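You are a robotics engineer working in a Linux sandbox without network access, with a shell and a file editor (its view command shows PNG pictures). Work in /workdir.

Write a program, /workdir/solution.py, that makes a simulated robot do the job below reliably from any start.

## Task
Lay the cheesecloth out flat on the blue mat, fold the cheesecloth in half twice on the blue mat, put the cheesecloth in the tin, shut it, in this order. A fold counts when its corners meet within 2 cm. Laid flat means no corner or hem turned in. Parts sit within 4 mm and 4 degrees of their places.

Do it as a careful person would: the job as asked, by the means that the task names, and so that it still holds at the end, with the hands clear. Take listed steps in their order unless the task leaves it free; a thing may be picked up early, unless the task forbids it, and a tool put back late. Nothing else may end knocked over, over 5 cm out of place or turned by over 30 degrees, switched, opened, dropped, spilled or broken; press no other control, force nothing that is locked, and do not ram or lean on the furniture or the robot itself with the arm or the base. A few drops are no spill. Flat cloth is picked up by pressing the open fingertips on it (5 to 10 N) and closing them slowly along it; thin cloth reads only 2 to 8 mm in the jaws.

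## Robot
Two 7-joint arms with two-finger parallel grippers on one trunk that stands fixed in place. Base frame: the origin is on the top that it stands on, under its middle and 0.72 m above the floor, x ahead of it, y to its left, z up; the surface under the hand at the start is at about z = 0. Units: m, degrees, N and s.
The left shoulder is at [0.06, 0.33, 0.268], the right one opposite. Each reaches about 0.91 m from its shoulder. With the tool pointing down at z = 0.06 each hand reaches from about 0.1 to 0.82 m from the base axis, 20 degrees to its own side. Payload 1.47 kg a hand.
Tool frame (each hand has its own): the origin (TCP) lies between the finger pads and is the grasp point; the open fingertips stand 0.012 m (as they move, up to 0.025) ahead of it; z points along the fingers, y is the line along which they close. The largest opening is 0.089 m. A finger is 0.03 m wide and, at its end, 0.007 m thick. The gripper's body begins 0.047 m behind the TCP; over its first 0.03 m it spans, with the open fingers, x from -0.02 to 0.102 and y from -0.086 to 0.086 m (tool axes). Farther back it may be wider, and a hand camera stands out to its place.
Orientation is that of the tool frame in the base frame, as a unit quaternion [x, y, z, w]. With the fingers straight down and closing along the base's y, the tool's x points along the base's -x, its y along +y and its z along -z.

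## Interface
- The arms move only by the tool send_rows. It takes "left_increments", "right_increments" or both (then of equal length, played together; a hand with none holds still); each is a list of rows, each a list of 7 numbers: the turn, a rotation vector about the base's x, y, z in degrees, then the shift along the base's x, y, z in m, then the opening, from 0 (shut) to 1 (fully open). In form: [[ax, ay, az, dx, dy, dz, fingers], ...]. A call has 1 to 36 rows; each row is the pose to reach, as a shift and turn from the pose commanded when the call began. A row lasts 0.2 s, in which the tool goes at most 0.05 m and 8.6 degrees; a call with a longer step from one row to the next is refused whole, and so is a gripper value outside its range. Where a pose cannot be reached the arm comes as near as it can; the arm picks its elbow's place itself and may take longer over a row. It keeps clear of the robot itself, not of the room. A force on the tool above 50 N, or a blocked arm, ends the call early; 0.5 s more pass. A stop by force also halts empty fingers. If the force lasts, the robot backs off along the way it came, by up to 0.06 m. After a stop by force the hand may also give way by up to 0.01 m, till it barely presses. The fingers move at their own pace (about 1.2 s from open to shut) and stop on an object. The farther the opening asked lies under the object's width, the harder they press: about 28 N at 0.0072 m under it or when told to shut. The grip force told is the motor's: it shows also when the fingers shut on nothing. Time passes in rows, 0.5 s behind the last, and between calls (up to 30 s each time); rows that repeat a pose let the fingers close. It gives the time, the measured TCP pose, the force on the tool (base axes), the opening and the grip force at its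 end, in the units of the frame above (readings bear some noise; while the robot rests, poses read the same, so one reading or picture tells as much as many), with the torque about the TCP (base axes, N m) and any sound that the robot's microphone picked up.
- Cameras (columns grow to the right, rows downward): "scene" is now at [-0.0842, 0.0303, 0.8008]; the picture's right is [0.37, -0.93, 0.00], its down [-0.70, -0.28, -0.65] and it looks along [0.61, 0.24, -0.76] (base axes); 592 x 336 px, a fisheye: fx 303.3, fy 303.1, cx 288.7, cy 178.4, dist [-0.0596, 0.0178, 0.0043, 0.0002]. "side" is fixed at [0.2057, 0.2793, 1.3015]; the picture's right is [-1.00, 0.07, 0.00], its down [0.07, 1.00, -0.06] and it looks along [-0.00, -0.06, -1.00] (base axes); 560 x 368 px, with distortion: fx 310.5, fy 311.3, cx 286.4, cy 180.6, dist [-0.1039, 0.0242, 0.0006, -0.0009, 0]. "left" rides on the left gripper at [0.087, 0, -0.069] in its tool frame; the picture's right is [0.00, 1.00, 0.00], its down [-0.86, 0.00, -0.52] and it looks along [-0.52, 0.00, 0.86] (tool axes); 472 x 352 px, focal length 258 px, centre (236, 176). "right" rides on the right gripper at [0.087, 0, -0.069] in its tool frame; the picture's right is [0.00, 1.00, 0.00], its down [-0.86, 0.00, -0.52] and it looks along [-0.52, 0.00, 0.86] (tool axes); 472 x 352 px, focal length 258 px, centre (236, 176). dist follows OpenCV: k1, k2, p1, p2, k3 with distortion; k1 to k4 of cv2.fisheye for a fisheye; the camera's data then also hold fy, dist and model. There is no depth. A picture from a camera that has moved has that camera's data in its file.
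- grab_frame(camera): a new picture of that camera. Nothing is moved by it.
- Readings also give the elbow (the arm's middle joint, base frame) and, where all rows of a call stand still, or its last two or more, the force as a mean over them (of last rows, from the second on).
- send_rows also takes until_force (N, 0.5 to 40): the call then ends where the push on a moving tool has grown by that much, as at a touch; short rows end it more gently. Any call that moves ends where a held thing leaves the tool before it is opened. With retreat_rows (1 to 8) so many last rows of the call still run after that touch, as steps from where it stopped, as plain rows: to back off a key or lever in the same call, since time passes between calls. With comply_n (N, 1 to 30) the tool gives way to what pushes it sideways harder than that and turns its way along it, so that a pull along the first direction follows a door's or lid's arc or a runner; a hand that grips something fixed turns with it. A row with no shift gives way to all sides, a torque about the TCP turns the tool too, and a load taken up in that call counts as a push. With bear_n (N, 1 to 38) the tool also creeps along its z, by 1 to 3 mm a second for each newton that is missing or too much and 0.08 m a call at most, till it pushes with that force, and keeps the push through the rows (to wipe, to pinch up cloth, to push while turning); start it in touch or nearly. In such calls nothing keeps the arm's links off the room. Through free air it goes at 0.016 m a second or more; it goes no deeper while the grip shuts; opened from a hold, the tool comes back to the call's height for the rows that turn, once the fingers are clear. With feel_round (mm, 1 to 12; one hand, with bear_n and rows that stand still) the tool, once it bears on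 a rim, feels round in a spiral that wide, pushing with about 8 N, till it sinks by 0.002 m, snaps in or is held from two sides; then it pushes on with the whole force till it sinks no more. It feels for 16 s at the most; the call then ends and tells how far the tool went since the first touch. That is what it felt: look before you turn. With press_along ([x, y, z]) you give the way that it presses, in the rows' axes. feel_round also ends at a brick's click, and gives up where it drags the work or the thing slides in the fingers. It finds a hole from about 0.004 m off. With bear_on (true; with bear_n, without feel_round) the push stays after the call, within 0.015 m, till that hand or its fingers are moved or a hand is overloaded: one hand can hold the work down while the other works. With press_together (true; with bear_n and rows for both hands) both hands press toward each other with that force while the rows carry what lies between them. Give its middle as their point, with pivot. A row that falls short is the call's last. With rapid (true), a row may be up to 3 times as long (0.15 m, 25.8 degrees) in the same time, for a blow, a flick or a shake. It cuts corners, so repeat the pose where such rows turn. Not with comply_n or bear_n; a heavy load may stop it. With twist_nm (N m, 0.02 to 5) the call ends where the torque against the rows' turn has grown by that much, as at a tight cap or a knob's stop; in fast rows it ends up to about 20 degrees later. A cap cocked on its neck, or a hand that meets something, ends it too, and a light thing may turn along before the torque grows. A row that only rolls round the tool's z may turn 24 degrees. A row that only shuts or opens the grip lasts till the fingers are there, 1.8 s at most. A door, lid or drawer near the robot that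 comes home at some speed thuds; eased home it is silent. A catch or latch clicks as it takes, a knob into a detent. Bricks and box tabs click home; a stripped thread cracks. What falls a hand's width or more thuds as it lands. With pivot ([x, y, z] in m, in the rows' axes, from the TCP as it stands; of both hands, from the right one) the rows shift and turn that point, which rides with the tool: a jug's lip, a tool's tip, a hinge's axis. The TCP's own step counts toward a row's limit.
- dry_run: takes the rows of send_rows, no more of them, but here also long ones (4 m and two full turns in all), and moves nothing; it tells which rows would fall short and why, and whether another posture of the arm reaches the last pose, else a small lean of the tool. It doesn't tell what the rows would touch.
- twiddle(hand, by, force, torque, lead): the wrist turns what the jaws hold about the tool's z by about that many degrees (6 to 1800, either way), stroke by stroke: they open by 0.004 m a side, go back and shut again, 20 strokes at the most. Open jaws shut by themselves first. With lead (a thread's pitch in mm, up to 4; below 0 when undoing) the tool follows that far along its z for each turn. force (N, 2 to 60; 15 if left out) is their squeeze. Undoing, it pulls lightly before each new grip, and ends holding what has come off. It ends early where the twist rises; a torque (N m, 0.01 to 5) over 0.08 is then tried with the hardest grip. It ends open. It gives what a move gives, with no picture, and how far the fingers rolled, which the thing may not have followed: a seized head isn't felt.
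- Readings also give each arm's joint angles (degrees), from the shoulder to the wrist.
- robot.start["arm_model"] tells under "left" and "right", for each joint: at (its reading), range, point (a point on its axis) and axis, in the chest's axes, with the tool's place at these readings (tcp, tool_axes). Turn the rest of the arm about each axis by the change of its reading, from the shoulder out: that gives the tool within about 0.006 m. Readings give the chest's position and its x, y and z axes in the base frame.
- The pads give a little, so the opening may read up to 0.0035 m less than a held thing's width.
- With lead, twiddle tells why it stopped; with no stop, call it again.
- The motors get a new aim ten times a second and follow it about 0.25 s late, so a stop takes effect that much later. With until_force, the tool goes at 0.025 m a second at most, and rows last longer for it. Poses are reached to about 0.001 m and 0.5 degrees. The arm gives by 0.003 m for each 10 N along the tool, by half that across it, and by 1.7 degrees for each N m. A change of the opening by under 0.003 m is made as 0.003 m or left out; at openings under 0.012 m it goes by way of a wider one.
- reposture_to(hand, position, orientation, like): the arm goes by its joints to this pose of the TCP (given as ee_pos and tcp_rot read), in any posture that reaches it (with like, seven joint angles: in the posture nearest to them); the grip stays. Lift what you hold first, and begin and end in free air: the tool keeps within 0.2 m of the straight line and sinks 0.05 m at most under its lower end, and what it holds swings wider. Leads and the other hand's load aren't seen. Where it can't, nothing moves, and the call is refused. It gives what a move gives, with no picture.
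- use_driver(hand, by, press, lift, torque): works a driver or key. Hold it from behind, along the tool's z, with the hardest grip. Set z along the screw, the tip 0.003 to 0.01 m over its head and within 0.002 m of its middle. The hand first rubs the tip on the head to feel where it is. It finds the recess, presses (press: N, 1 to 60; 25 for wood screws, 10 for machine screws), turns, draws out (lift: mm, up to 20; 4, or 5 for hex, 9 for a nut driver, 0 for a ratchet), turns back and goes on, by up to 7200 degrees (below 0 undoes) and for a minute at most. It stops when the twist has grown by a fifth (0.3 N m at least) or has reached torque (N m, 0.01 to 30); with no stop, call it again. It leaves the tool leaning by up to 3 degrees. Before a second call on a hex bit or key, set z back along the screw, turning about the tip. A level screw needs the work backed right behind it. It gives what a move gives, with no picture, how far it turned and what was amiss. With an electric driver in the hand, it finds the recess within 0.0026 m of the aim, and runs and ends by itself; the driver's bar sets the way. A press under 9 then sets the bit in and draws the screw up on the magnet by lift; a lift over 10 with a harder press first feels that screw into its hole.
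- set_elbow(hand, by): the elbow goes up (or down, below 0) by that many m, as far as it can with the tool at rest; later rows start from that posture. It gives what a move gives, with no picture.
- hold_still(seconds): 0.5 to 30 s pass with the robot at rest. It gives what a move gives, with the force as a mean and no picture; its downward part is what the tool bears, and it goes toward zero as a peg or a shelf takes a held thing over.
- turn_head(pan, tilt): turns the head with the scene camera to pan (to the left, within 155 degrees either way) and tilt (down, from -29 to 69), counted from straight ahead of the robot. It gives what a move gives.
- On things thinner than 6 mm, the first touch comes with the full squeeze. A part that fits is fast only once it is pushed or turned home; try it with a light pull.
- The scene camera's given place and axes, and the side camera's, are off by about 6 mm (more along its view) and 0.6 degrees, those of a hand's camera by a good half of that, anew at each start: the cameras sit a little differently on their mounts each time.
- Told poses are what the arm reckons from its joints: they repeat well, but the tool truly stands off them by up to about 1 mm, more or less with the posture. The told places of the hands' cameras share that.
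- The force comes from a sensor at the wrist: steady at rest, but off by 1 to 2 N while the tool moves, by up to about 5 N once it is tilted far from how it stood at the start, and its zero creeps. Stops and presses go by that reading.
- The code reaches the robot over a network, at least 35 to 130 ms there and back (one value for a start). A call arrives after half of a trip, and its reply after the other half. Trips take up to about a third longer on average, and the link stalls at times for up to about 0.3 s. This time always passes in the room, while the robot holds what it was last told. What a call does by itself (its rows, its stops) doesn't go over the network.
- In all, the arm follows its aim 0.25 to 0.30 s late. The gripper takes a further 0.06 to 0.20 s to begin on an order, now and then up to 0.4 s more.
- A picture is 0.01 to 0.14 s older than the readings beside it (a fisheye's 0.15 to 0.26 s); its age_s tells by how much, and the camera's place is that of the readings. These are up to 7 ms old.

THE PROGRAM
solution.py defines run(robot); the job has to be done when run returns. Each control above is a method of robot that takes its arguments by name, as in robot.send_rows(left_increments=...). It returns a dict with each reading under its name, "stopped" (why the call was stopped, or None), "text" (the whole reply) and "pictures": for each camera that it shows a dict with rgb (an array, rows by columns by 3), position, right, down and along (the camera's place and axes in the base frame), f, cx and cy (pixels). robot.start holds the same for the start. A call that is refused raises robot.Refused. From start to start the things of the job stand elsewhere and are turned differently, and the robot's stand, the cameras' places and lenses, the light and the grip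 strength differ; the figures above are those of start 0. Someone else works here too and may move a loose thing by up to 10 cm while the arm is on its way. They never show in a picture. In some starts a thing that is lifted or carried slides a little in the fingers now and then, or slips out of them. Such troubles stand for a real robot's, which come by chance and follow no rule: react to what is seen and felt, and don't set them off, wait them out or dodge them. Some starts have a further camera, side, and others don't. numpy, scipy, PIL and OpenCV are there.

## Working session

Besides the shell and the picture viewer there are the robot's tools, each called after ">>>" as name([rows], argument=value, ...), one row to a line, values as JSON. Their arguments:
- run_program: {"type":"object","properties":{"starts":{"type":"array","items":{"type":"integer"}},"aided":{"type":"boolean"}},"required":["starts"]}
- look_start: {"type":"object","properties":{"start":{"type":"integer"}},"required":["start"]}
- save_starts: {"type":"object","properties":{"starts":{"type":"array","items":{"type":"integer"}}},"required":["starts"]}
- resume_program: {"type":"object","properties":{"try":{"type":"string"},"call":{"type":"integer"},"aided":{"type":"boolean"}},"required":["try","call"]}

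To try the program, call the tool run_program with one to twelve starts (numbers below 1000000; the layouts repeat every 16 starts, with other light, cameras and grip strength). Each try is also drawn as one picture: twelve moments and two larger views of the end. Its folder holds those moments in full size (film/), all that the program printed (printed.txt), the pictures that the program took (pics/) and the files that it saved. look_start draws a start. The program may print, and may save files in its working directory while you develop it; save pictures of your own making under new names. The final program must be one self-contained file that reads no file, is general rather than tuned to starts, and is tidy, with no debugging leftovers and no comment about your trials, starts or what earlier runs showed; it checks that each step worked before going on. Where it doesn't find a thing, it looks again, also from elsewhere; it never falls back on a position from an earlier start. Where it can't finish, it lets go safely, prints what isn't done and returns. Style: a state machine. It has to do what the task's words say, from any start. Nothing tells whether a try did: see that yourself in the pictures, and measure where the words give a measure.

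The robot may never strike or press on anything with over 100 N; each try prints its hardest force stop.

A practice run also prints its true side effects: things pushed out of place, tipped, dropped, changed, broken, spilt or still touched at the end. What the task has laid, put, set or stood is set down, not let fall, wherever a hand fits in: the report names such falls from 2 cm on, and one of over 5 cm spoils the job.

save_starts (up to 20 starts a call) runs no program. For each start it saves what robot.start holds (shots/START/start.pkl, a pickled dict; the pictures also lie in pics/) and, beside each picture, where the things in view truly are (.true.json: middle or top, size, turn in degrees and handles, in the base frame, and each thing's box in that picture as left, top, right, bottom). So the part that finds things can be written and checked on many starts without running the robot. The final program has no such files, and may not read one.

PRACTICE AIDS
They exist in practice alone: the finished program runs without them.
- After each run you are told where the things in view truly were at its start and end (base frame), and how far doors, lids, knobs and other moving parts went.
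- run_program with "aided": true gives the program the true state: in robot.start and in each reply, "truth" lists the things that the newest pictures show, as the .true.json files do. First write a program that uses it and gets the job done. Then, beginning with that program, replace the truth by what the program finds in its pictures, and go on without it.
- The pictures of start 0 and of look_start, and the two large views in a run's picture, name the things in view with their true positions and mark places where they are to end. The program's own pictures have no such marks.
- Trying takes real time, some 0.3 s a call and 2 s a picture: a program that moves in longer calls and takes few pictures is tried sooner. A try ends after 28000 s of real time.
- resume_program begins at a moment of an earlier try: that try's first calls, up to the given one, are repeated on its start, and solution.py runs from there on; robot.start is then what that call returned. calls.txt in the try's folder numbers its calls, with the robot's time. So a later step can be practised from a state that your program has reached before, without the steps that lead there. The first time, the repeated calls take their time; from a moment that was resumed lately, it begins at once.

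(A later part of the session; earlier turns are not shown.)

```bash
cd /workdir && cat src/c_see.py
```

```text
# ---------------------------------------------------------------- seeing

def project(camera, points):
    """Where points of the base frame fall in the picture of a hand's camera."""
    offset = np.asarray(points, float) - camera['position']
    depth = np.maximum(offset @ camera['along'], 1e-6)
    return np.stack([camera['cx'] - 0.5 + camera['f'] * (offset @ camera['right']) / depth,
                     camera['cy'] - 0.5 + camera['f'] * (offset @ camera['down']) / depth], -1)


def on_level(camera, pixels, level):
    """Where the rays through pixels meet a level."""
    rays = np.c_[(pixels + 0.5 - [camera['cx'], camera['cy']]) / camera['f'], np.ones(len(pixels))] \
        @ np.array([camera['right'], camera['down'], camera['along']])
    eye = np.asarray(camera['position'])
    return eye[:2] + rays[:, :2] * ((level - eye[2]) / rays[:, 2])[:, None]


def remounted(camera, error):
    """The camera's data, corrected by a shift and a turn in its own axes."""
    axes = np.array([camera['right'], camera['down'], camera['along']]).T
    right, down, along = (axes @ Rotation.from_rotvec(error[3:]).as_matrix()).T
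    return {**camera, 'position': camera['position'] + axes @ error[:3], 'right': right, 'down': down, 'along': along}


def blueness(rgb):
    """A measure of hue that shade does not change: least on wood, more on cloth and metal, most on the mat."""
    logs = np.log(cv2.GaussianBlur(rgb.astype(np.float32), (0, 0), 0.7) + 4)
    return logs[..., 2] - 0.5 * (logs[..., 0] + logs[..., 1])


def disc(radius):
    return cv2.getStructuringElement(cv2.MORPH_ELLIPSE, (2 * radius + 1, 2 * radius + 1))


def opened(mask, radius):
    return cv2.morphologyEx(mask.astype(np.uint8), cv2.MORPH_OPEN, disc(radius)) > 0


def grown(mask, radius):
    return cv2.dilate(mask.astype(np.uint8), disc(radius)) > 0


def largest(mask):
    labels, count = ndimage.label(mask)
    return labels == 1 + np.bincount(labels.ravel())[1:].argmax() if count else mask


def unhidden(camera):
    """The pixels that show neither the hand's own fingers nor the feet of the arms and the head."""
    value = camera['rgb'].max(2)
    free = np.zeros(value.shape, np.uint8)
    free[2:-2, 2:-2] = 1
    dark = value < 0.42 * np.percentile(value, 75)
    dark[:205] = False
    labels, _ = ndimage.label(opened(dark, 2))
    free[grown(np.isin(labels, np.setdiff1d(labels[-12:], [0])), 4)] = 0
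    ring = np.array([unit(a) for a in range(0, 360, 20)])
    posts = [(SHOULDER[h], radius, top) for h in HANDS for radius, top in ((0.066, 0.012), (0.05, 0.2))]
    for middle, radius, top in posts + [(np.array([-0.01, 0.0]), 0.075, 0.12)]:
        points = np.array([[*(middle + radius * d), z] for d in ring for z in (0, top)])
        points = points[(points - camera['position']) @ camera['along'] > 0.02]
        if len(points) > 2:
            cv2.fillConvexPoly(free, cv2.convexHull(project(camera, points).round().astype(np.int32)), 0)
    return free


class TopView:
    """A picture redrawn as from straight above on one level, in cells of 1 mm: rows run along x, columns along y.
    Its blueness is counted from that of the wood."""
    CELL = 0.001

    def __init__(self, camera, wood, level, low, high, edge_x=np.inf):
        self.origin = np.array(low, float)
        self.x, self.y = np.meshgrid(*(np.arange(a, b, self.CELL) for a, b in zip(low, high)), indexing='ij')
        self.pixels = project(camera, np.stack([self.x, self.y, np.full_like(self.x, level)], -1)).astype(np.float32)
        eye = camera['position']
        on_table = eye[0] + (self.x - eye[0]) * eye[2] / (eye[2] - level) < edge_x
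        self.seen = (self.warp(unhidden(camera).astype(np.float32)) > 0.99) & on_table
        self.blue = self.warp(blueness(camera['rgb'])) - wood

    def warp(self, image):
        return cv2.remap(image, self.pixels[..., 0], self.pixels[..., 1], cv2.INTER_LINEAR)

    def place(self, cells):
        return self.origin + np.asarray(cells, float)[..., ::-1] * self.CELL

    def cell(self, places):
        return ((np.asarray(places) - self.origin) / self.CELL)[..., ::-1]

    def sample(self, image, places):
        cells = self.cell(places)
        return ndimage.map_coordinates(image.astype(np.float32), [cells[..., 1], cells[..., 0]], order=1)

    def outline(self, mask):
        """The edge of a mask as points 1 mm apart, anticlockwise."""
        contours = cv2.findContours(mask.astype(np.uint8), cv2.RETR_EXTERNAL, cv2.CHAIN_APPROX_NONE)[0]
        points = ndimage.gaussian_filter1d(self.place(max(contours, key=len)[:, 0]), 1.2, axis=0, mode='wrap')
        if cross(points, np.roll(points, -1, 0)).sum() < 0:
            points = points[::-1]
        points = np.vstack([points, points[:1]])
        along = np.r_[0, np.cumsum(np.linalg.norm(np.diff(points, axis=0), axis=1))]
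        steps = np.arange(0, along[-1], self.CELL)
        return np.stack([np.interp(steps, along, points[:, k]) for k in (0, 1)], 1)


@dataclass
class Box:
    """A rectangle seen from above; its length runs along its yaw."""
    middle: np.ndarray
    yaw: float
    length: float
    width: float
    top: float = 0.0


def blobs(view, mask):
    """The smallest box round each part of a mask."""
    for contour in cv2.findContours(mask.astype(np.uint8), cv2.RETR_EXTERNAL, cv2.CHAIN_APPROX_SIMPLE)[0]:
        a, b, c, _ = view.place(cv2.boxPoints(cv2.minAreaRect(contour)))
        short, long = sorted((b - a, c - b), key=length)
        yield Box((a + c) / 2, heading(long), length(long), length(short))


def fit_line(points):
    middle = points.mean(0)
    way = np.linalg.svd(points - middle, full_matrices=False)[2][0]
    return middle, way if way @ (points[-1] - points[0]) > 0 else -way


def meet(a, b):
    return a[0] + a[1] * cross(b[0] - a[0], b[1]) / cross(a[1], b[1])


@dataclass
class Corner:
    """A corner of the cloth's outline. Its hems run from the tip; the second lies anticlockwise of the first."""
    tip: np.ndarray
    hems: tuple
    runs: tuple = (0.0, 0.0)        # how far each hem stays straight
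    score: float = 0.0              # near 1 for a true corner that lies flat, less for the end of a fold

    @property
    def angle(self):
        return math.degrees(math.atan2(cross(*self.hems), self.hems[0] @ self.hems[1]))

    @property
    def out(self):
        return -direction(self.hems[0] + self.hems[1])


def straight_run(points):
    """How many of the points lie on a line from the first on."""
    count = 10
    while count < len(points):
        middle, way = fit_line(points[:count + 2])
        if np.abs(cross(points[:count + 2] - middle, way)).max() > 0.0012 + 0.00002 * count:
            break
        count += 2 + count // 20
    return count


class Cloth:
    """The cloth in one view: its outline and the corners of that."""

    def __init__(self, view, mask):
        self.view, self.mask, self.edge = view, mask, view.outline(mask)
        self.area = mask.sum() * view.CELL ** 2
        self.middle = np.array([view.x[mask].mean(), view.y[mask].mean()])
        self.in_sight = view.sample(ndimage.distance_transform_edt(view.seen) * view.CELL, self.edge) > 0.005
        self.corners = sorted(self.find_corners(), key=lambda corner: -corner.score)

    @classmethod
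    def find(cls, view, bluest=0.45):
        """The largest patch of the cloth's hue; bluest is where it ends against a bluer ground."""
        core = largest(opened((view.blue > 0.13) & (view.blue < 0.255) & view.seen, 4))
        if core.sum() < 2500:
            return None
        labels, _ = ndimage.label(opened((view.blue > 0.10) & (view.blue < bluest) & view.seen, 2) & grown(core, 12))
        return cls(view, ndimage.binary_fill_holes(labels == np.bincount(labels[core]).argmax()))

    def box(self):
        return max(blobs(self.view, self.mask), key=lambda box: box.length)

    def rim(self, place, out):
        """Where the outline ends, going out along the line through a place."""
        ahead = self.edge[np.abs(cross(self.edge - place, out)) < 0.015]
        if not len(ahead):
            raise Setback('the cloth is not where it was')
        return place + out * ((ahead - place) @ out).max()

    def tip_toward(self, way):
        return self.edge[np.argmax(self.edge @ way)]

    def find_corners(self):
        edge, count = self.edge, len(self.edge)
        before, after = edge - np.roll(edge, 9, 0), np.roll(edge, -9, 0) - edge
        bend = np.degrees(np.arctan2(cross(before, after), (before * after).sum(1)))
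        for i in np.flatnonzero((bend > 38) & (bend == ndimage.maximum_filter1d(bend, 19, mode='wrap')) & self.in_sight):
            sides = [edge[(i + sign * np.arange(4, min(420, count // 2))) % count] for sign in (1, -1)]
            runs = [straight_run(side) for side in sides]
            lines = [fit_line(side[:min(run, 36)]) for side, run in zip(sides, runs)]
            corner = Corner(edge[i], (lines[0][1], lines[1][1]), tuple((run + 4) * 0.001 for run in runs))
            if 25 < corner.angle < 140:
                corner.tip = meet(*lines)
                blunt = np.linalg.norm(edge - corner.tip, axis=1).min()
                corner.score = min(1, min(corner.runs) / 0.035) \
                    * math.exp(-((corner.angle - 90) / 18) ** 2 - (max(0, blunt - 0.0025) / 0.002) ** 2)
                yield corner

    def corner_toward(self, way, reach=0.025):
        """The best corner at the cloth's far end in a direction; where there is none, one made up at that end."""
        end = self.tip_toward(way)
        there = [c for c in self.corners if (end - c.tip) @ way < reach and c.score > 0.08]
        return there[0] if there else Corner(end, (unit(heading(way) + 135), unit(heading(way) - 135)))



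def mat_rim(camera):
    """The pixels, to a fraction, at which the mat borders on the table, and the blueness of that wood."""
    blue, free = blueness(camera['rgb']), unhidden(camera) > 0
    mat = ndimage.binary_fill_holes(largest(opened(blue > 0.4, 2)))
    if mat.sum() < 4000:
        return np.zeros((0, 2)), 0.0
    around = grown(mat, 7) & ~grown(mat, 3) & free
    wood = float(np.median(blue[around & (blue < np.percentile(blue[around], 10) + 0.08)]))
    bare = opened(np.abs(blue - wood) < 0.07, 1) & free
    rim = mat & grown(~mat, 1) & grown(bare, 4) & ~grown(~(bare | grown(mat, 3)) | ~free, 4)
    contrast = cv2.GaussianBlur(camera['rgb'][..., 2].astype(np.float32) - camera['rgb'][..., 0], (0, 0), 1.0)
    sides = [cv2.blur(contrast * m, (15, 15))[rim] / cv2.blur(m.astype(np.float32), (15, 15))[rim].clip(1e-3)
             for m in (~grown(~mat, 2), bare & ~grown(mat, 2))]
    slope = np.stack(np.gradient(contrast)[::-1], -1)[rim]
    steps = ((sides[0] + sides[1]) / 2 - contrast[rim]) / (slope ** 2).sum(1).clip(1.0)
    return np.argwhere(rim)[:, ::-1] + slope * steps[:, None], wood


def fit_mat(sightings, low, high):
    """From the mat's rim as one camera saw it from several sides: the mat's extent and the error of that camera's mount."""
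    def misses(x):
        found = [x[4:] / MOUNT_PLAY]
        for camera, pixels in sightings:
            true = remounted(camera, x[4:])
            gaps = []
            for side in range(4):
                facing = (true['position'][side % 2] - x[side]) * (1 if side > 1 else -1) > 0
                gaps.append(on_level(true, pixels[::3], 0.0 if facing else MAT_TOP)[:, side % 2] - x[side])
            found.append(np.take_along_axis(np.array(gaps), np.abs(gaps).argmin(0)[None], 0)[0] / 0.002)
        return np.concatenate(found)

    x = optimize.least_squares(misses, np.r_[low, high, np.zeros(6)], loss='cauchy', f_scale=2, x_scale=0.003).x
    return x[:2], x[2:4], x[4:]


def fit_metal(view, guess):
    """Fits a square to the outline of a metal thing against the wood; None unless most of its sides show."""
    square = guess
    for reach in (0.02, 0.007):
        offsets, points, sides = np.arange(reach, -reach, -0.0005), [], []
        for side in range(4):
            out, along = unit(square.yaw + 90 * side), unit(square.yaw + 90 * side + 90)
            for share in np.linspace(-0.42, 0.42, 25):
                line = square.middle + along * square.length * share + out * (square.length / 2 + offsets[:, None])
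                blue, seen = view.sample(view.blue, line), view.sample(view.seen, line) > 0.99
                steps = np.flatnonzero((blue[:-1] < 0.15) & (blue[1:] >= 0.15))
                steps = [i for i in steps if i >= 6 and seen[i - 6:i + 6].all() and blue[i - 6] < 0.08]
                if steps:
                    points.append(line[min(steps, key=lambda i: abs(offsets[i]))])
                    sides.append(side)
        if (np.bincount(sides, minlength=4) >= 6).sum() < 3:
            return None
        points, sides = np.array(points), np.array(sides)

        def misses(x):
            angles = np.radians(x[2] + 90 * sides)
            return ((points - x[:2]) * np.c_[np.cos(angles), np.sin(angles)]).sum(1) - x[3] / 2

        fit = optimize.least_squares(misses, [*square.middle, square.yaw, square.length], loss='cauchy', f_scale=0.001,
                                     x_scale=[1, 1, 500, 1])
        square = Box(fit.x[:2], fit.x[2], fit.x[3], fit.x[3])
    return square if (np.abs(fit.fun) < 0.002).sum() > 40 else None


class Scene:
    """Finds the things of the job with the hands' cameras."""

    def __init__(self, body):
        self.body = body
        self.mount = {hand: np.zeros(6) for hand in HANDS}
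        self.wood = {}
        self.mat_low = self.mat_high = self.edge_x = None

    def camera(self, hand):
        return remounted(self.body.picture(hand), self.mount[hand])

    def look(self, hand, point, height, yaws=None):
        self.body.go(hand, self.body.view_pose(hand, np.asarray(point, float), height, yaws), 1.0)
        return self.camera(hand)

    def find_mat(self):
        for point in ((0.32, 0.15), (0.35, 0.28), (0.35, -0.05), (0.22, 0.12)):
            camera = self.look('right', point, 0.45, [-180, -135])
            rim, wood = mat_rim(camera)
            if len(rim) > 100:
                low, high = np.percentile(on_level(camera, rim, MAT_TOP), [1, 99], axis=0)
                if (high - low).min() > CLOTH_SIDE:
                    self.mat_low, self.mat_high = low, high
                    return camera, rim, wood
        raise Setback('the mat is not in sight')

    def calibrate(self, hand, first=None):
        """Looks at the mat from several sides, which tells how the camera truly sits on its hand."""
        self.mount[hand] = np.zeros(6)
        if first is None:
            camera = self.look(hand, (self.mat_low + self.mat_high) / 2 + [0.06, 0], 0.42, [-180])
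            first = camera, *mat_rim(camera)
        sightings, self.wood[hand] = [first[:2]], first[2]
        corner = np.array([self.mat_high[0], self.mat_low[1]])
        for offset, yaw in (((-0.04, 0.03), -100), ((-0.02, 0.11), -180), ((-0.04, 0.03), -260)):
            camera = self.look(hand, corner + offset, 0.21, [yaw])
            sightings.append((camera, mat_rim(camera)[0]))
        if min(len(rim) for _, rim in sightings) < 60:
            raise Setback('the rim of the mat is not in sight')
        low, high, error = fit_mat(sightings, self.mat_low, self.mat_high)
        if np.abs(error / MOUNT_PLAY).max() > 5:
            raise Setback('the pictures of the mat do not agree')
        self.mount[hand] = error
        return low, high

    def find_table_edge(self, camera):
        view = TopView(camera, self.wood['right'], 0.0, [self.mat_high[0] + 0.008, self.mat_low[1]], self.mat_high + [0.1, 0])
        wooden = ((np.abs(view.blue) < 0.1) & view.seen).sum(1) > 0.5 * view.seen.sum(1)
        self.edge_x = view.x[np.argmin(np.r_[wooden[:-1], False]), 0]

    def view(self, hand, camera, level, low, high):
        return TopView(camera, self.wood[hand], level, low, high, self.edge_x - 0.002)

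    def cloth(self, hand, camera, level=MAT_TOP + 0.001):
        """The cloth, if it shows on the mat or to the right of it."""
        return Cloth.find(self.view(hand, camera, level, (0.0, -0.5), (self.edge_x, self.mat_high[1] + 0.03)))

    def cloth_in_tin(self, camera, tin):
        return Cloth.find(self.view('left', camera, 0.014, tin.middle - 0.25, tin.middle + 0.25), 0.26)

    def shelf_view(self, camera, level):
        """The table to the left of the mat."""
        return self.view('left', camera, level, (-0.25, self.mat_high[1] - 0.2), (self.edge_x, self.mat_high[1] + 0.55))

    def search(self, name, points, spot):
        """Looks over the points in turn till spot finds a thing, then measures it from straight above."""
        for point in points:
            for _ in range(3):
                try:
                    camera = self.look('left', point, 0.38, [-90, -135, -180, -45, -225])
                except Setback:
                    break
                rough, exact = spot(camera)
                if rough is None:
                    break
                if exact is not None and length(exact.middle - point) < 0.04:
                    return exact
                point = (exact or rough).middle
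        raise Setback(f'the {name} is not in sight')

    def spot_tin(self, camera):
        view = self.shelf_view(camera, TIN_RIM)
        metal = ndimage.binary_fill_holes((view.blue > 0.15) & view.seen)
        bars = [bar.middle for bar in self.bars(view)]
        boxes = [box for box in blobs(view, opened(metal & ~grown(view.blue > 0.55, 3), 6))
                 if 0.1 < box.width and box.length < 0.26 and all(length(bar - box.middle) > 0.1 for bar in bars)]
        if not boxes:
            return None, None
        rough = max(boxes, key=lambda box: box.width)
        return rough, self.measure_tin(view, rough)

    @staticmethod
    def measure_tin(view, rough):
        tin = fit_metal(view, Box(rough.middle, wrap(rough.yaw, 90), TIN_SIDE, TIN_SIDE))
        return tin if tin and abs(tin.length - TIN_SIDE) < 0.007 else None

    @staticmethod
    def bars(view):
        """Blue patches as small as the lid's handle."""
        return [box for box in blobs(view, opened((view.blue > 0.6) & view.seen, 2))
                if 0.06 < box.length < 0.11 and 0.008 < box.width < 0.04]

    def spot_lid(self, camera):
        """The lid, with its yaw along its handle; its height follows from how large it looks."""
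        bars = self.bars(self.shelf_view(camera, LID_TOP + 0.012))
        if not bars:
            return None, None
        for level in (LID_TOP, LID_SHUT + 0.005):
            bar = (self.bars(self.shelf_view(camera, level + 0.012)) or bars)[0]
            lid = fit_metal(self.shelf_view(camera, level), Box(bar.middle, bar.yaw, LID_SIDE, LID_SIDE))
            if lid:
                eye, scale = camera['position'], (LID_SIDE + 0.001) / lid.length
                top = eye[2] + (level - eye[2]) * scale
                if abs(top - level) < 0.02:
                    return bar, Box(eye[:2] + (lid.middle - eye[:2]) * scale, lid.yaw, LID_SIDE, LID_SIDE, top)
        return bars[0], None

    def beside_mat(self, *offsets):
        return [np.array([self.mat_high[0], self.mat_high[1]]) + offset for offset in offsets]

    def find_tin(self, last=None):
        points = self.beside_mat((-0.12, 0.15), (-0.15, 0.3), (-0.3, 0.22))
        return self.search('tin', ([last.middle] if last else []) + points, self.spot_tin)

    def find_lid(self, last=None):
        points = self.beside_mat((-0.42, 0.22), (-0.3, 0.32), (-0.12, 0.15), (-0.1, 0.32), (-0.15, -0.05))
        return self.search('lid', ([last.middle] if last else []) + points, self.spot_lid)
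```

```bash
cd /workdir && sed -n 1,420p src/d_job.py
```

```text
# ---------------------------------------------------------------- handling cloth

PINCH = 0.45            # the opening from which flat cloth is pinched up
PINCH_AT = 0.026        # the middle of a pinch at a corner, along the hem that the jaws close along ...
PINCH_IN = 0.012        # ... and in from that hem
SIDES = {'left': 1, 'right': -1}


@dataclass
class Spot:
    """Where to pinch: the place, the way in which the jaws close, the yaw that suits best,
    and the heading in which the cloth leaves the hand."""
    place: np.ndarray
    way: np.ndarray
    suits: float
    leaves: float

    @classmethod
    def at_corner(cls, corner, hem, along=PINCH_AT):
        """A pinch that closes along the corner's first (0) or second (1) hem."""
        way = corner.hems[hem]
        return cls(corner.tip + way * along + corner.hems[1 - hem] * PINCH_IN, way,
                   heading(way) + (90 if hem else -90), heading(-corner.out))


class Fingers:
    """Takes hold of cloth, carries it and lets it go."""

    def __init__(self, body, scene):
        self.body, self.scene = body, scene
        self.twist = {}         # for a hand that holds cloth: its yaw less the heading in which the cloth leaves it

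    def holds(self, hand):
        return self.body.grip[hand] == 0 and self.body.gap(hand) > 0.0007

    def check_hold(self, hands):
        for hand in hands:
            if not self.holds(hand):
                raise Setback(f'the {hand} hand holds no cloth')

    @staticmethod
    def jaw_yaw(hand, place, way, suits):
        yaws = [wrist_yaw(hand, place, heading(way) + turn) for turn in (90, -90)]
        return min((y for y in yaws if abs(y - azimuth(hand, place) + 180) < 165), key=lambda y: abs(wrap(y - suits)))

    def pinch_pose(self, hand, spot):
        """Both fingertips level on the spot; where the tool has to lean, it is their lower edges that stand there."""
        yaw = self.jaw_yaw(hand, spot.place, spot.way, spot.suits)
        away = unit(yaw) * math.copysign(1, unit(yaw) @ unit(azimuth(hand, spot.place)))
        pose = self.body.eased(hand, [*spot.place, MAT_TOP + 0.004], yaw, away, spare=0.4)
        lean = length(pose.lean)
        return pose.moved(0.014 * np.r_[pose.lean / lean, math.sin(math.radians(lean))]) if lean else pose

    def rub(self, shifts, start, end, force):
        """Bears on the cloth with the fingertips and changes their opening slowly, each hand shifting as given."""
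        shares = np.linspace(0, 1, max(4, round(abs(end - start) * 18)) + 1)
        shares = [0, *(s for s in shares if not 0 < start + (end - start) * s < 0.14), 1]
        self.body.call('send_rows', bear_n=force, **{
            hand + '_increments': [[0, 0, 0, *(shift * s).tolist(), 0, float(start + (end - start) * s)] for s in shares]
            for hand, shift in shifts.items()})
        self.body.grip.update(dict.fromkeys(shifts, end))

    def pinch(self, spots):
        """Pinches up one layer at each hand's spot; tells whether all hands hold."""
        body = self.body
        poses = {hand: self.pinch_pose(hand, spot) for hand, spot in spots.items()}
        self.twist.update({hand: poses[hand].yaw - spot.leaves for hand, spot in spots.items()})
        body.hover(poses, PINCH)
        body.move(poses, speed=0.12)
        self.rub(dict.fromkeys(poses, np.zeros(2)), PINCH, 0.0, 7)
        body.move({hand: pose.moved(0.025 * UP) for hand, pose in poses.items()})
        return all(map(self.holds, poses))

    def scoop(self, hand, edge, inward, take, layers):
        """Takes all layers by their edge: one fingertip pins them, the other slides along the mat and turns the edge up."""
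        body, width, thickness = self.body, take + 0.005, 0.0018 + 0.0008 * layers
        yaw = self.jaw_yaw(hand, edge, inward, -150)
        tilt = inward * math.degrees(math.asin(thickness / (width + 0.007)))

        def astride(edge):
            return Pose.tips_at([*(edge + inward * (take - width / 2)), MAT_TOP + thickness + 0.003], yaw, tilt)

        body.hover({hand: astride(edge)}, width / JAW)
        cloth = self.scene.cloth(hand, self.scene.camera(hand))
        if cloth is None or length(cloth.rim(edge, -inward) - edge) > 0.012:
            raise Setback('the cloth is not where it was')
        pose = astride(cloth.rim(edge, -inward))
        body.move({hand: [pose.moved(0.03 * UP), pose]}, speed=0.1)
        shares = [0, 0, *np.linspace(0, 1, 8)[1:], 1, 1]
        body.call('send_rows', bear_n=7, **{hand + '_increments': [
            [0, 0, 0, *(inward * width / 2 * s).tolist(), 0, float(width / JAW * (1 - s))] for s in shares]})
        body.grip[hand] = 0.0
        body.move({hand: body.pose(hand).moved(0.03 * UP)})
        self.check_hold([hand])

    def yaw_for(self, hand, leaves, *places):
        """The yaw at which the cloth leaves a hand with that heading, as far as the wrist allows at all the places."""
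        bearings = [azimuth(hand, place) for place in places]
        low, high = max(bearings) - 335, min(bearings) - 25
        return float(np.clip((low + high) / 2 + wrap(leaves + self.twist[hand] - (low + high) / 2), low, high))

    def abreast(self, x, y, z, span, yaws, way=None):
        """Poses for both hands, side by side."""
        return {h: self.body.eased(h, [x, y + sign * span / 2, z], yaws[h], way) for h, sign in SIDES.items()}

    def carry(self, *stages, **options):
        self.body.move({hand: [stage[hand] for stage in stages] for hand in stages[0]}, **options)
        self.check_hold(stages[0])

    def stretch(self, most):
        """Draws the hands apart till the cloth between them is taut; gives their distance."""
        body = self.body
        here = {hand: body.pose(hand) for hand in HANDS}
        way = direction(here['left'].tips - here['right'].tips)
        body.move({h: here[h].moved(sign * way * most / 2) for h, sign in SIDES.items()}, speed=0.025, until_force=2.5)
        self.check_hold(HANDS)
        return length(body.pose('left').tips - body.pose('right').tips)

    def let_go(self, hands, opening=0.55, toward=(0, 0)):
        """Opens the jaws clear of the table. With toward, only the finger on that side moves."""
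        body, rows = self.body, {}
        shares = np.array([0.25, 0.5, 0.75, 1, 1])
        for hand in hands:
            here = body.pose(hand)
            shift = np.r_[toward, abs(here.rot.apply([0, 1, 0])[2]) * (1 + length(toward))] * opening * JAW / 2
            rows[hand] = [here.moved(shift * share) for share in shares]
        body.play(rows, dict.fromkeys(hands, shares * opening))
        body.withdraw(hands)


# ---------------------------------------------------------------- the job

HEAP, LAID, FOLDED_ONCE, FOLDED_TWICE, STOWED, SHUT = range(6)
STEPS = ('lay the cloth out flat', 'fold it once', 'fold it again', 'put it in the tin', 'shut the tin')


class Job:
    """The state machine: each state does one step and returns the next state."""
    MOST_SETBACKS = 14

    def __init__(self, robot):
        self.body = Body(robot)
        self.scene = Scene(self.body)
        self.fingers = Fingers(self.body, self.scene)
        self.stage = HEAP                   # how far the job has come, unless the next look shows otherwise
        self.surveyed = False
        self.cloth_at = self.cloth = self.tin = self.lid = self.lid_rest = None
        self.smoothings = 0

    def run(self):
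        state, setbacks = self.survey, 0
        while state:
            try:
                state = state()
            except Setback as setback:
                print(f'{state.__name__}: {setback}')
                setbacks += 1
                state = self.recover if setbacks < self.MOST_SETBACKS else self.give_up

    # ---- looking

    def survey(self):
        """Finds the mat and the table's edge, and calibrates both cameras on the mat."""
        body, scene = self.body, self.scene
        body.park('left')
        first = scene.find_mat()
        body.elbow_limit = scene.mat_high[0] - 0.58
        scene.calibrate('right', first)
        scene.find_table_edge(remounted(first[0], scene.mount['right']))
        body.park('right')
        scene.mat_low, scene.mat_high = scene.calibrate('left')
        self.cloth_at = np.array([scene.edge_x - 0.2, scene.mat_low[1] - 0.17])
        self.surveyed = True
        return self.assess

    def see_cloth(self, hand, point, height, yaws=None):
        cloth = self.scene.cloth(hand, self.scene.look(hand, point, height, yaws))
        if cloth is None:
            raise Setback('the cloth is not in sight')
        return cloth

    def find_cloth(self):
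        """The whole cloth as seen from above, looking first where it was left."""
        scene = self.scene
        hand, other = ('right', 'left') if self.stage < FOLDED_ONCE else ('left', 'right')
        self.body.park(other)
        height = {HEAP: 0.36, LAID: 0.42, FOLDED_ONCE: 0.34, FOLDED_TWICE: 0.28}[self.stage]
        points = [self.cloth_at, (scene.mat_low + scene.mat_high) / 2, (scene.edge_x - 0.2, -0.15)]
        for point in points:
            cloth = scene.cloth(hand, scene.look(hand, point, height, [-180, -135, -225]))
            height = 0.42
            if cloth and cloth.in_sight.mean() < 0.9:
                cloth = scene.cloth(hand, scene.look(hand, cloth.middle, height, [-180, -135, -225]))
            if cloth:
                return cloth
        return None

    def on_mat(self, cloth):
        return ((cloth.edge > self.scene.mat_low - 0.03) & (cloth.edge < self.scene.mat_high + 0.03)).all()

    def square_tips(self):
        """The cloth's near left, near right, far right and far left corners."""
        yaw = wrap(self.cloth.box().yaw, 90)
        return np.array([self.cloth.tip_toward(unit(yaw + turn)) for turn in (135, -135, -45, 45)])

    def assess(self):
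        """Checks the last step by the cloth's shape; a cloth that is not as it should be is laid out anew."""
        cloth = self.cloth = self.find_cloth()
        if cloth is None:
            return self.fetch_back
        self.cloth_at, box = cloth.middle, cloth.box()
        neat = self.on_mat(cloth) and cloth.area > 0.92 * box.length * box.width
        if self.stage == LAID and neat and box.width > CLOTH_SIDE - 0.02 and abs(wrap(box.yaw, 90)) < 20:
            tips = self.square_tips()
            short = CLOTH_SIDE - np.linalg.norm(tips - np.roll(tips, 1, 0), axis=1).min()
            if short > 0.014 and self.smoothings < 2:
                return self.smooth
            if short < 0.02:
                return self.fold_once
        if self.stage == FOLDED_ONCE and neat and abs(box.length - CLOTH_SIDE) < 0.018 and abs(box.width - CLOTH_SIDE / 2) < 0.011:
            return self.fold_twice
        if self.stage == FOLDED_TWICE and neat and box.length < CLOTH_SIDE / 2 + 0.013 and box.width > CLOTH_SIDE / 2 - 0.012:
            return self.stow
        if self.stage != HEAP:
            self.stage = HEAP
            raise Setback('the cloth does not lie as it should')
        return self.draw_out

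    # ---- laying out

    def draw_out(self):
        """Takes the heap by its best corner and draws it out; the opposite corner trails behind."""
        body, fingers, cloth, edge_x = self.body, self.fingers, self.cloth, self.scene.edge_x
        corners = sorted(cloth.corners, key=lambda c: -c.score * min(sum(c.runs), 0.2) * length(c.tip - cloth.middle))
        spots = [Spot.at_corner(corner, 1) for corner in [*corners, cloth.corner_toward(unit(-45))]]
        spots = [s for s in spots if 0.17 < s.place[0] < edge_x - 0.015 and 0.2 < length(s.place - SHOULDER['right']) < 0.74
                 and length(s.place - SHOULDER['left']) > 0.18] or [Spot(cloth.middle, unit(90), -180, 45)]
        if not fingers.pinch({'right': spots[0]}):
            raise Setback('the corner was missed')
        x = float(np.clip(edge_x - 0.15, 0.32, 0.38))
        here, yaw = body.pose('right'), fingers.yaw_for('right', 90, (x, 0.14), (x, -0.25))
        top = body.eased('right', [x, 0.14, 0.35], yaw)
        rising = body.eased('right', here.tips * 0.6 + top.tips * 0.4 + 0.08 * UP, (here.yaw + yaw) / 2)
        fingers.carry({'right': rising}, {'right': top}, wait=2)
        fingers.carry(*({'right': body.eased('right', place, yaw)} for place in ([x, -0.17, 0.04], [x, -0.25, 0.02])), speed=0.18)
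        return self.halve

    def take_with_left(self, point, yaws, choose):
        """Looks, and pinches the spot that choose picks; tries again where the fingers come up empty."""
        for _ in range(3):
            if self.fingers.pinch({'left': choose(self.see_cloth('left', point, 0.3, yaws))}):
                return
            self.fingers.check_hold(['right'])
            self.body.withdraw(['left'])
        raise Setback('the corner was missed')

    def halve(self):
        """Takes the trailing corner too and lays the cloth down as a triangle, one side corner standing out."""
        body, fingers, edge_x = self.body, self.fingers, self.scene.edge_x
        held = body.pose('right').tips[:2]

        def trailing(cloth):
            corner = cloth.corner_toward(direction(cloth.edge[np.argmax(np.linalg.norm(cloth.edge - held, axis=1))] - held))
            spot = Spot.at_corner(corner, 1, float(np.clip(corner.runs[1] - 0.03, PINCH_AT, 0.06)))
            spot.suits = -160
            return spot

        self.take_with_left(held + [0, 0.3], [-135, -180, -90], trailing)
        start, end = max(0.175, edge_x - 0.31), edge_x - 0.025
        yaws = {h: fingers.yaw_for(h, -90 * sign, (start, 0.18 * sign), (end, 0.18 * sign)) for h, sign in SIDES.items()}
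        fingers.carry(fingers.abreast(0.35, 0, 0.26, min(length(body.pose('left').tips[:2] - held), 0.30), yaws))
        span = fingers.stretch(0.12) - 0.015
        fingers.carry(fingers.abreast(start, 0, 0.26, span, yaws), wait=2)
        fingers.carry(fingers.abreast(start + 0.16, 0, 0.07, span, yaws), fingers.abreast(end, 0, 0.012, span, yaws), speed=0.15)
        fingers.let_go(['left'])
        return self.take_side_corner

    def take_side_corner(self):
        held = self.body.pose('right').tips[:2]
        self.take_with_left(held + [-0.15, 0.17], [-180, -135, -225], lambda cloth: Spot.at_corner(cloth.corner_toward(unit(180)), 0))
        return self.lay

    def lay(self):
        """With two neighbouring corners held: lets the cloth hang, then draws it over the table's edge onto the mat."""
        body, fingers, scene, ahead = self.body, self.fingers, self.scene, unit(0)
        y, drop = scene.mat_low[1] + 0.175, CLOTH_SIDE - 0.02
        end, beyond = scene.mat_high[0] - 0.022 - drop, scene.edge_x + 0.04
        yaws = {h: fingers.yaw_for(h, -45 * sign, (0.25, y + 0.11 * sign), (beyond, y + 0.11 * sign)) for h, sign in SIDES.items()}
        here = {hand: body.pose(hand) for hand in HANDS}
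        span = min(length(here['left'].tips - here['right'].tips), CLOTH_SIDE - 0.11)
        hang = fingers.abreast(scene.edge_x - 0.08, y - 0.05, 0.29, span, yaws, ahead)
        fingers.carry({h: body.eased(h, (2 * here[h].tips + hang[h].tips) / 3 + 0.06 * UP, (2 * here[h].yaw + yaws[h]) / 3)
                       for h in HANDS}, hang)
        span = fingers.stretch(0.10) - 0.006

        def at(x, z):
            nearest = {'left': SHOULDER['left'][0] + 0.102, 'right': SHOULDER['left'][0] + 0.085}
            return {h: body.eased(h, [max(x, nearest[h]), y + sign * span / 2, z], yaws[h], ahead) for h, sign in SIDES.items()}

        fingers.carry(at(beyond, drop + 0.035), at(beyond, drop - 0.035), wait=2)
        fingers.carry(at(scene.edge_x - 0.07, 0.11), at(end + 0.08, 0.045), at(end, 0.03), speed=0.12)
        fingers.carry(at(end, MAT_TOP + 0.006), speed=0.05)
        fingers.rub({h: unit(90) * sign * PINCH * JAW / 2 for h, sign in SIDES.items()}, 0.0, PINCH, 3)
        body.withdraw(HANDS)
        self.stage, self.smoothings, self.cloth_at = LAID, 0, np.array([max(end, 0.16) + drop / 2, y])
        return self.assess

    def smooth(self):
        """Strokes outward the corner that lies farthest from where a flat cloth would have it."""
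        body, tips = self.body, self.square_tips()
        along = direction(tips[3] - tips[2])
        middle = (tips[2] + tips[3]) / 2 + np.array([-along[1], along[0]]) * CLOTH_SIDE / 2
        outs = np.array([unit(heading(along) - 90 + turn) for turn in (135, -135, -45, 45)])
        lacks = middle + outs * CLOTH_SIDE / math.sqrt(2) - tips
        worst = int(np.argmax((lacks * outs).sum(1)))
        hand, other = ('left', 'right') if worst in (0, 3) else ('right', 'left')
        place = tips[worst] - outs[worst] * 0.016
        body.park(other)
        pose = self.fingers.pinch_pose(hand, Spot(place, direction(lacks[worst]), -180, 0))
        body.hover({hand: pose}, 0.0)
        body.move({hand: pose.moved(0.003 * UP)}, speed=0.1)
        self.fingers.rub({hand: lacks[worst] * 1.2}, 0.0, 0.0, 3)
        body.withdraw([hand])
        self.smoothings += 1
        return self.assess

    # ---- folding

    def fold_once(self):
        """Lifts the cloth by its middle line, so that both halves hang together, and lays them down one on the other."""
        fingers, scene, ahead = self.fingers, self.scene, unit(0)
        tips = self.square_tips()
        middles = {'left': (tips[0] + tips[3]) / 2, 'right': (tips[1] + tips[2]) / 2}
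        across = direction(middles['left'] - middles['right'])
        along = unit(heading(across) - 90)
        if not fingers.pinch({h: Spot(self.cloth.rim(middles[h], sign * across) - sign * across * PINCH_IN, along, -90, heading(along))
                              for h, sign in SIDES.items()}):
            raise Setback('a hem was missed')
        self.stage, y = FOLDED_ONCE, scene.mat_low[1] + 0.18
        x, middle_x = scene.mat_high[0] + 0.015, max(tips[:, 0].mean(), 0.3)
        yaws = {h: fingers.yaw_for(h, 0, (middle_x, y + 0.14 * sign), (x, y + 0.14 * sign)) for h, sign in SIDES.items()}
        fingers.carry(fingers.abreast(middle_x, y, 0.16, CLOTH_SIDE - 0.03, yaws, ahead), speed=0.12)
        span = fingers.stretch(0.05) - 0.008
        fingers.carry(fingers.abreast(x, y, 0.155, span, yaws, ahead), wait=2)
        fingers.carry(*(fingers.abreast(x - back, y, z, span, yaws, ahead) for back, z in ((0.05, 0.10), (0.15, 0.035), (0.18, 0.015))),
                      speed=0.1)
        fingers.let_go(HANDS)
        self.cloth_at = np.array([x - 0.125, y])
        return self.assess

    def fold_twice(self):
        """Turns the strip's right end over onto its left end."""
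        body, fingers, box, take = self.body, self.fingers, self.cloth.box(), self.take2
        along = unit(90 + wrap(box.yaw - 90, 180))
        source, target = self.cloth.rim(box.middle, -along), self.cloth.rim(box.middle, along)
        fingers.scoop('left', source, along, take, 2)
        self.stage, here = FOLDED_TWICE, body.pose('left')

        def short_of(distance, z, pitch):
            return {'left': body.eased('left', [*(target - along * (take + distance)), z], here.yaw, lean=-along * pitch, spare=0.4)}

        way = (target - here.tips[:2]) @ along - take
        fingers.carry(short_of(0.8 * way, 0.075, 0), short_of(0.5 * way, 0.10, 7), short_of(0.05, 0.07, 14), speed=0.1)
        cloth = self.scene.cloth('left', self.scene.camera('left'))
        if cloth is not None and length(cloth.rim(target, along) - target) < 0.04:
            target = cloth.rim(target, along)
        fingers.carry(short_of(0.012, 0.04, 20), short_of(0.0, 0.016, 20), speed=0.08, wait=1)
        fingers.let_go(['left'], 0.4, along)
        self.cloth_at = target - along * CLOTH_SIDE / 4
        return self.assess

    # ---- the tin

    def stow(self):
        """Takes the packet by an open edge, so that no layer can shift, and lays it down in the tin."""
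        body, fingers, scene, box, take = self.body, self.fingers, self.scene, self.cloth.box(), self.take4
        tin = self.tin = scene.find_tin(self.tin)
        out = unit(wrap(box.yaw, 90) + self.side4)
        fingers.scoop('left', self.cloth.rim(box.middle, out), -out, take, 4)
        here, drop = body.pose('left'), CLOTH_SIDE / 2 - take
        ahead = unit(tin.yaw + self.side4)
        yaw = here.yaw + wrap(heading(ahead) - heading(out))

        def over_tin(offset, z):
            return {'left': body.eased('left', [*(tin.middle + ahead * offset), z], yaw, spare=0.4)}

        fingers.carry(*({'left': body.eased('left', [*(here.tips[:2] - out * back), z], here.yaw)}
                        for back, z in ((0.035, 0.095), (0.09, drop + 0.09))), speed=0.1)
        fingers.carry(over_tin(-0.07, drop + 0.09), speed=0.12, wait=3)
        fingers.carry(over_tin(-0.072, drop + 0.012), over_tin(-0.04, drop - 0.018), over_tin(0.02, 0.06),
                      over_tin(drop - 0.08, 0.016), speed=0.08, wait=1)
        fingers.let_go(['left'], 0.3, ahead)
        return self.check_stowed

    def check_stowed(self):
        scene = self.scene
        tin = self.tin = scene.find_tin(self.tin)
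        cloth = scene.cloth_in_tin(scene.camera('left'), tin)
        inside = cloth and np.abs((cloth.edge - tin.middle) @ np.array([unit(tin.yaw), unit(tin.yaw + 90)]).T).max() < TIN_SIDE / 2
        if not inside:
            self.stage = HEAP
            raise Setback('the packet does not lie folded in the tin')
        self.stage = STOWED
        return self.take_lid

    def fetch_back(self):
        """Brings a cloth that lies badly in or on the tin back to the table."""
        body, fingers, scene = self.body, self.fingers, self.scene
        self.stage = HEAP
        body.park('right')
        tin = self.tin = scene.find_tin(self.tin)
        cloth = scene.cloth_in_tin(scene.camera('left'), tin)
        if cloth is None:
            raise Setback('the cloth is not in sight')
        place = tin.middle + np.clip(cloth.middle - tin.middle, -0.04, 0.04)
        if not fingers.pinch({'left': Spot(place, unit(tin.yaw + 90), -180, 0)}):
            raise Setback('the cloth was missed')
        self.cloth_at = np.array([scene.edge_x - 0.17, scene.mat_low[1] + 0.05])
```

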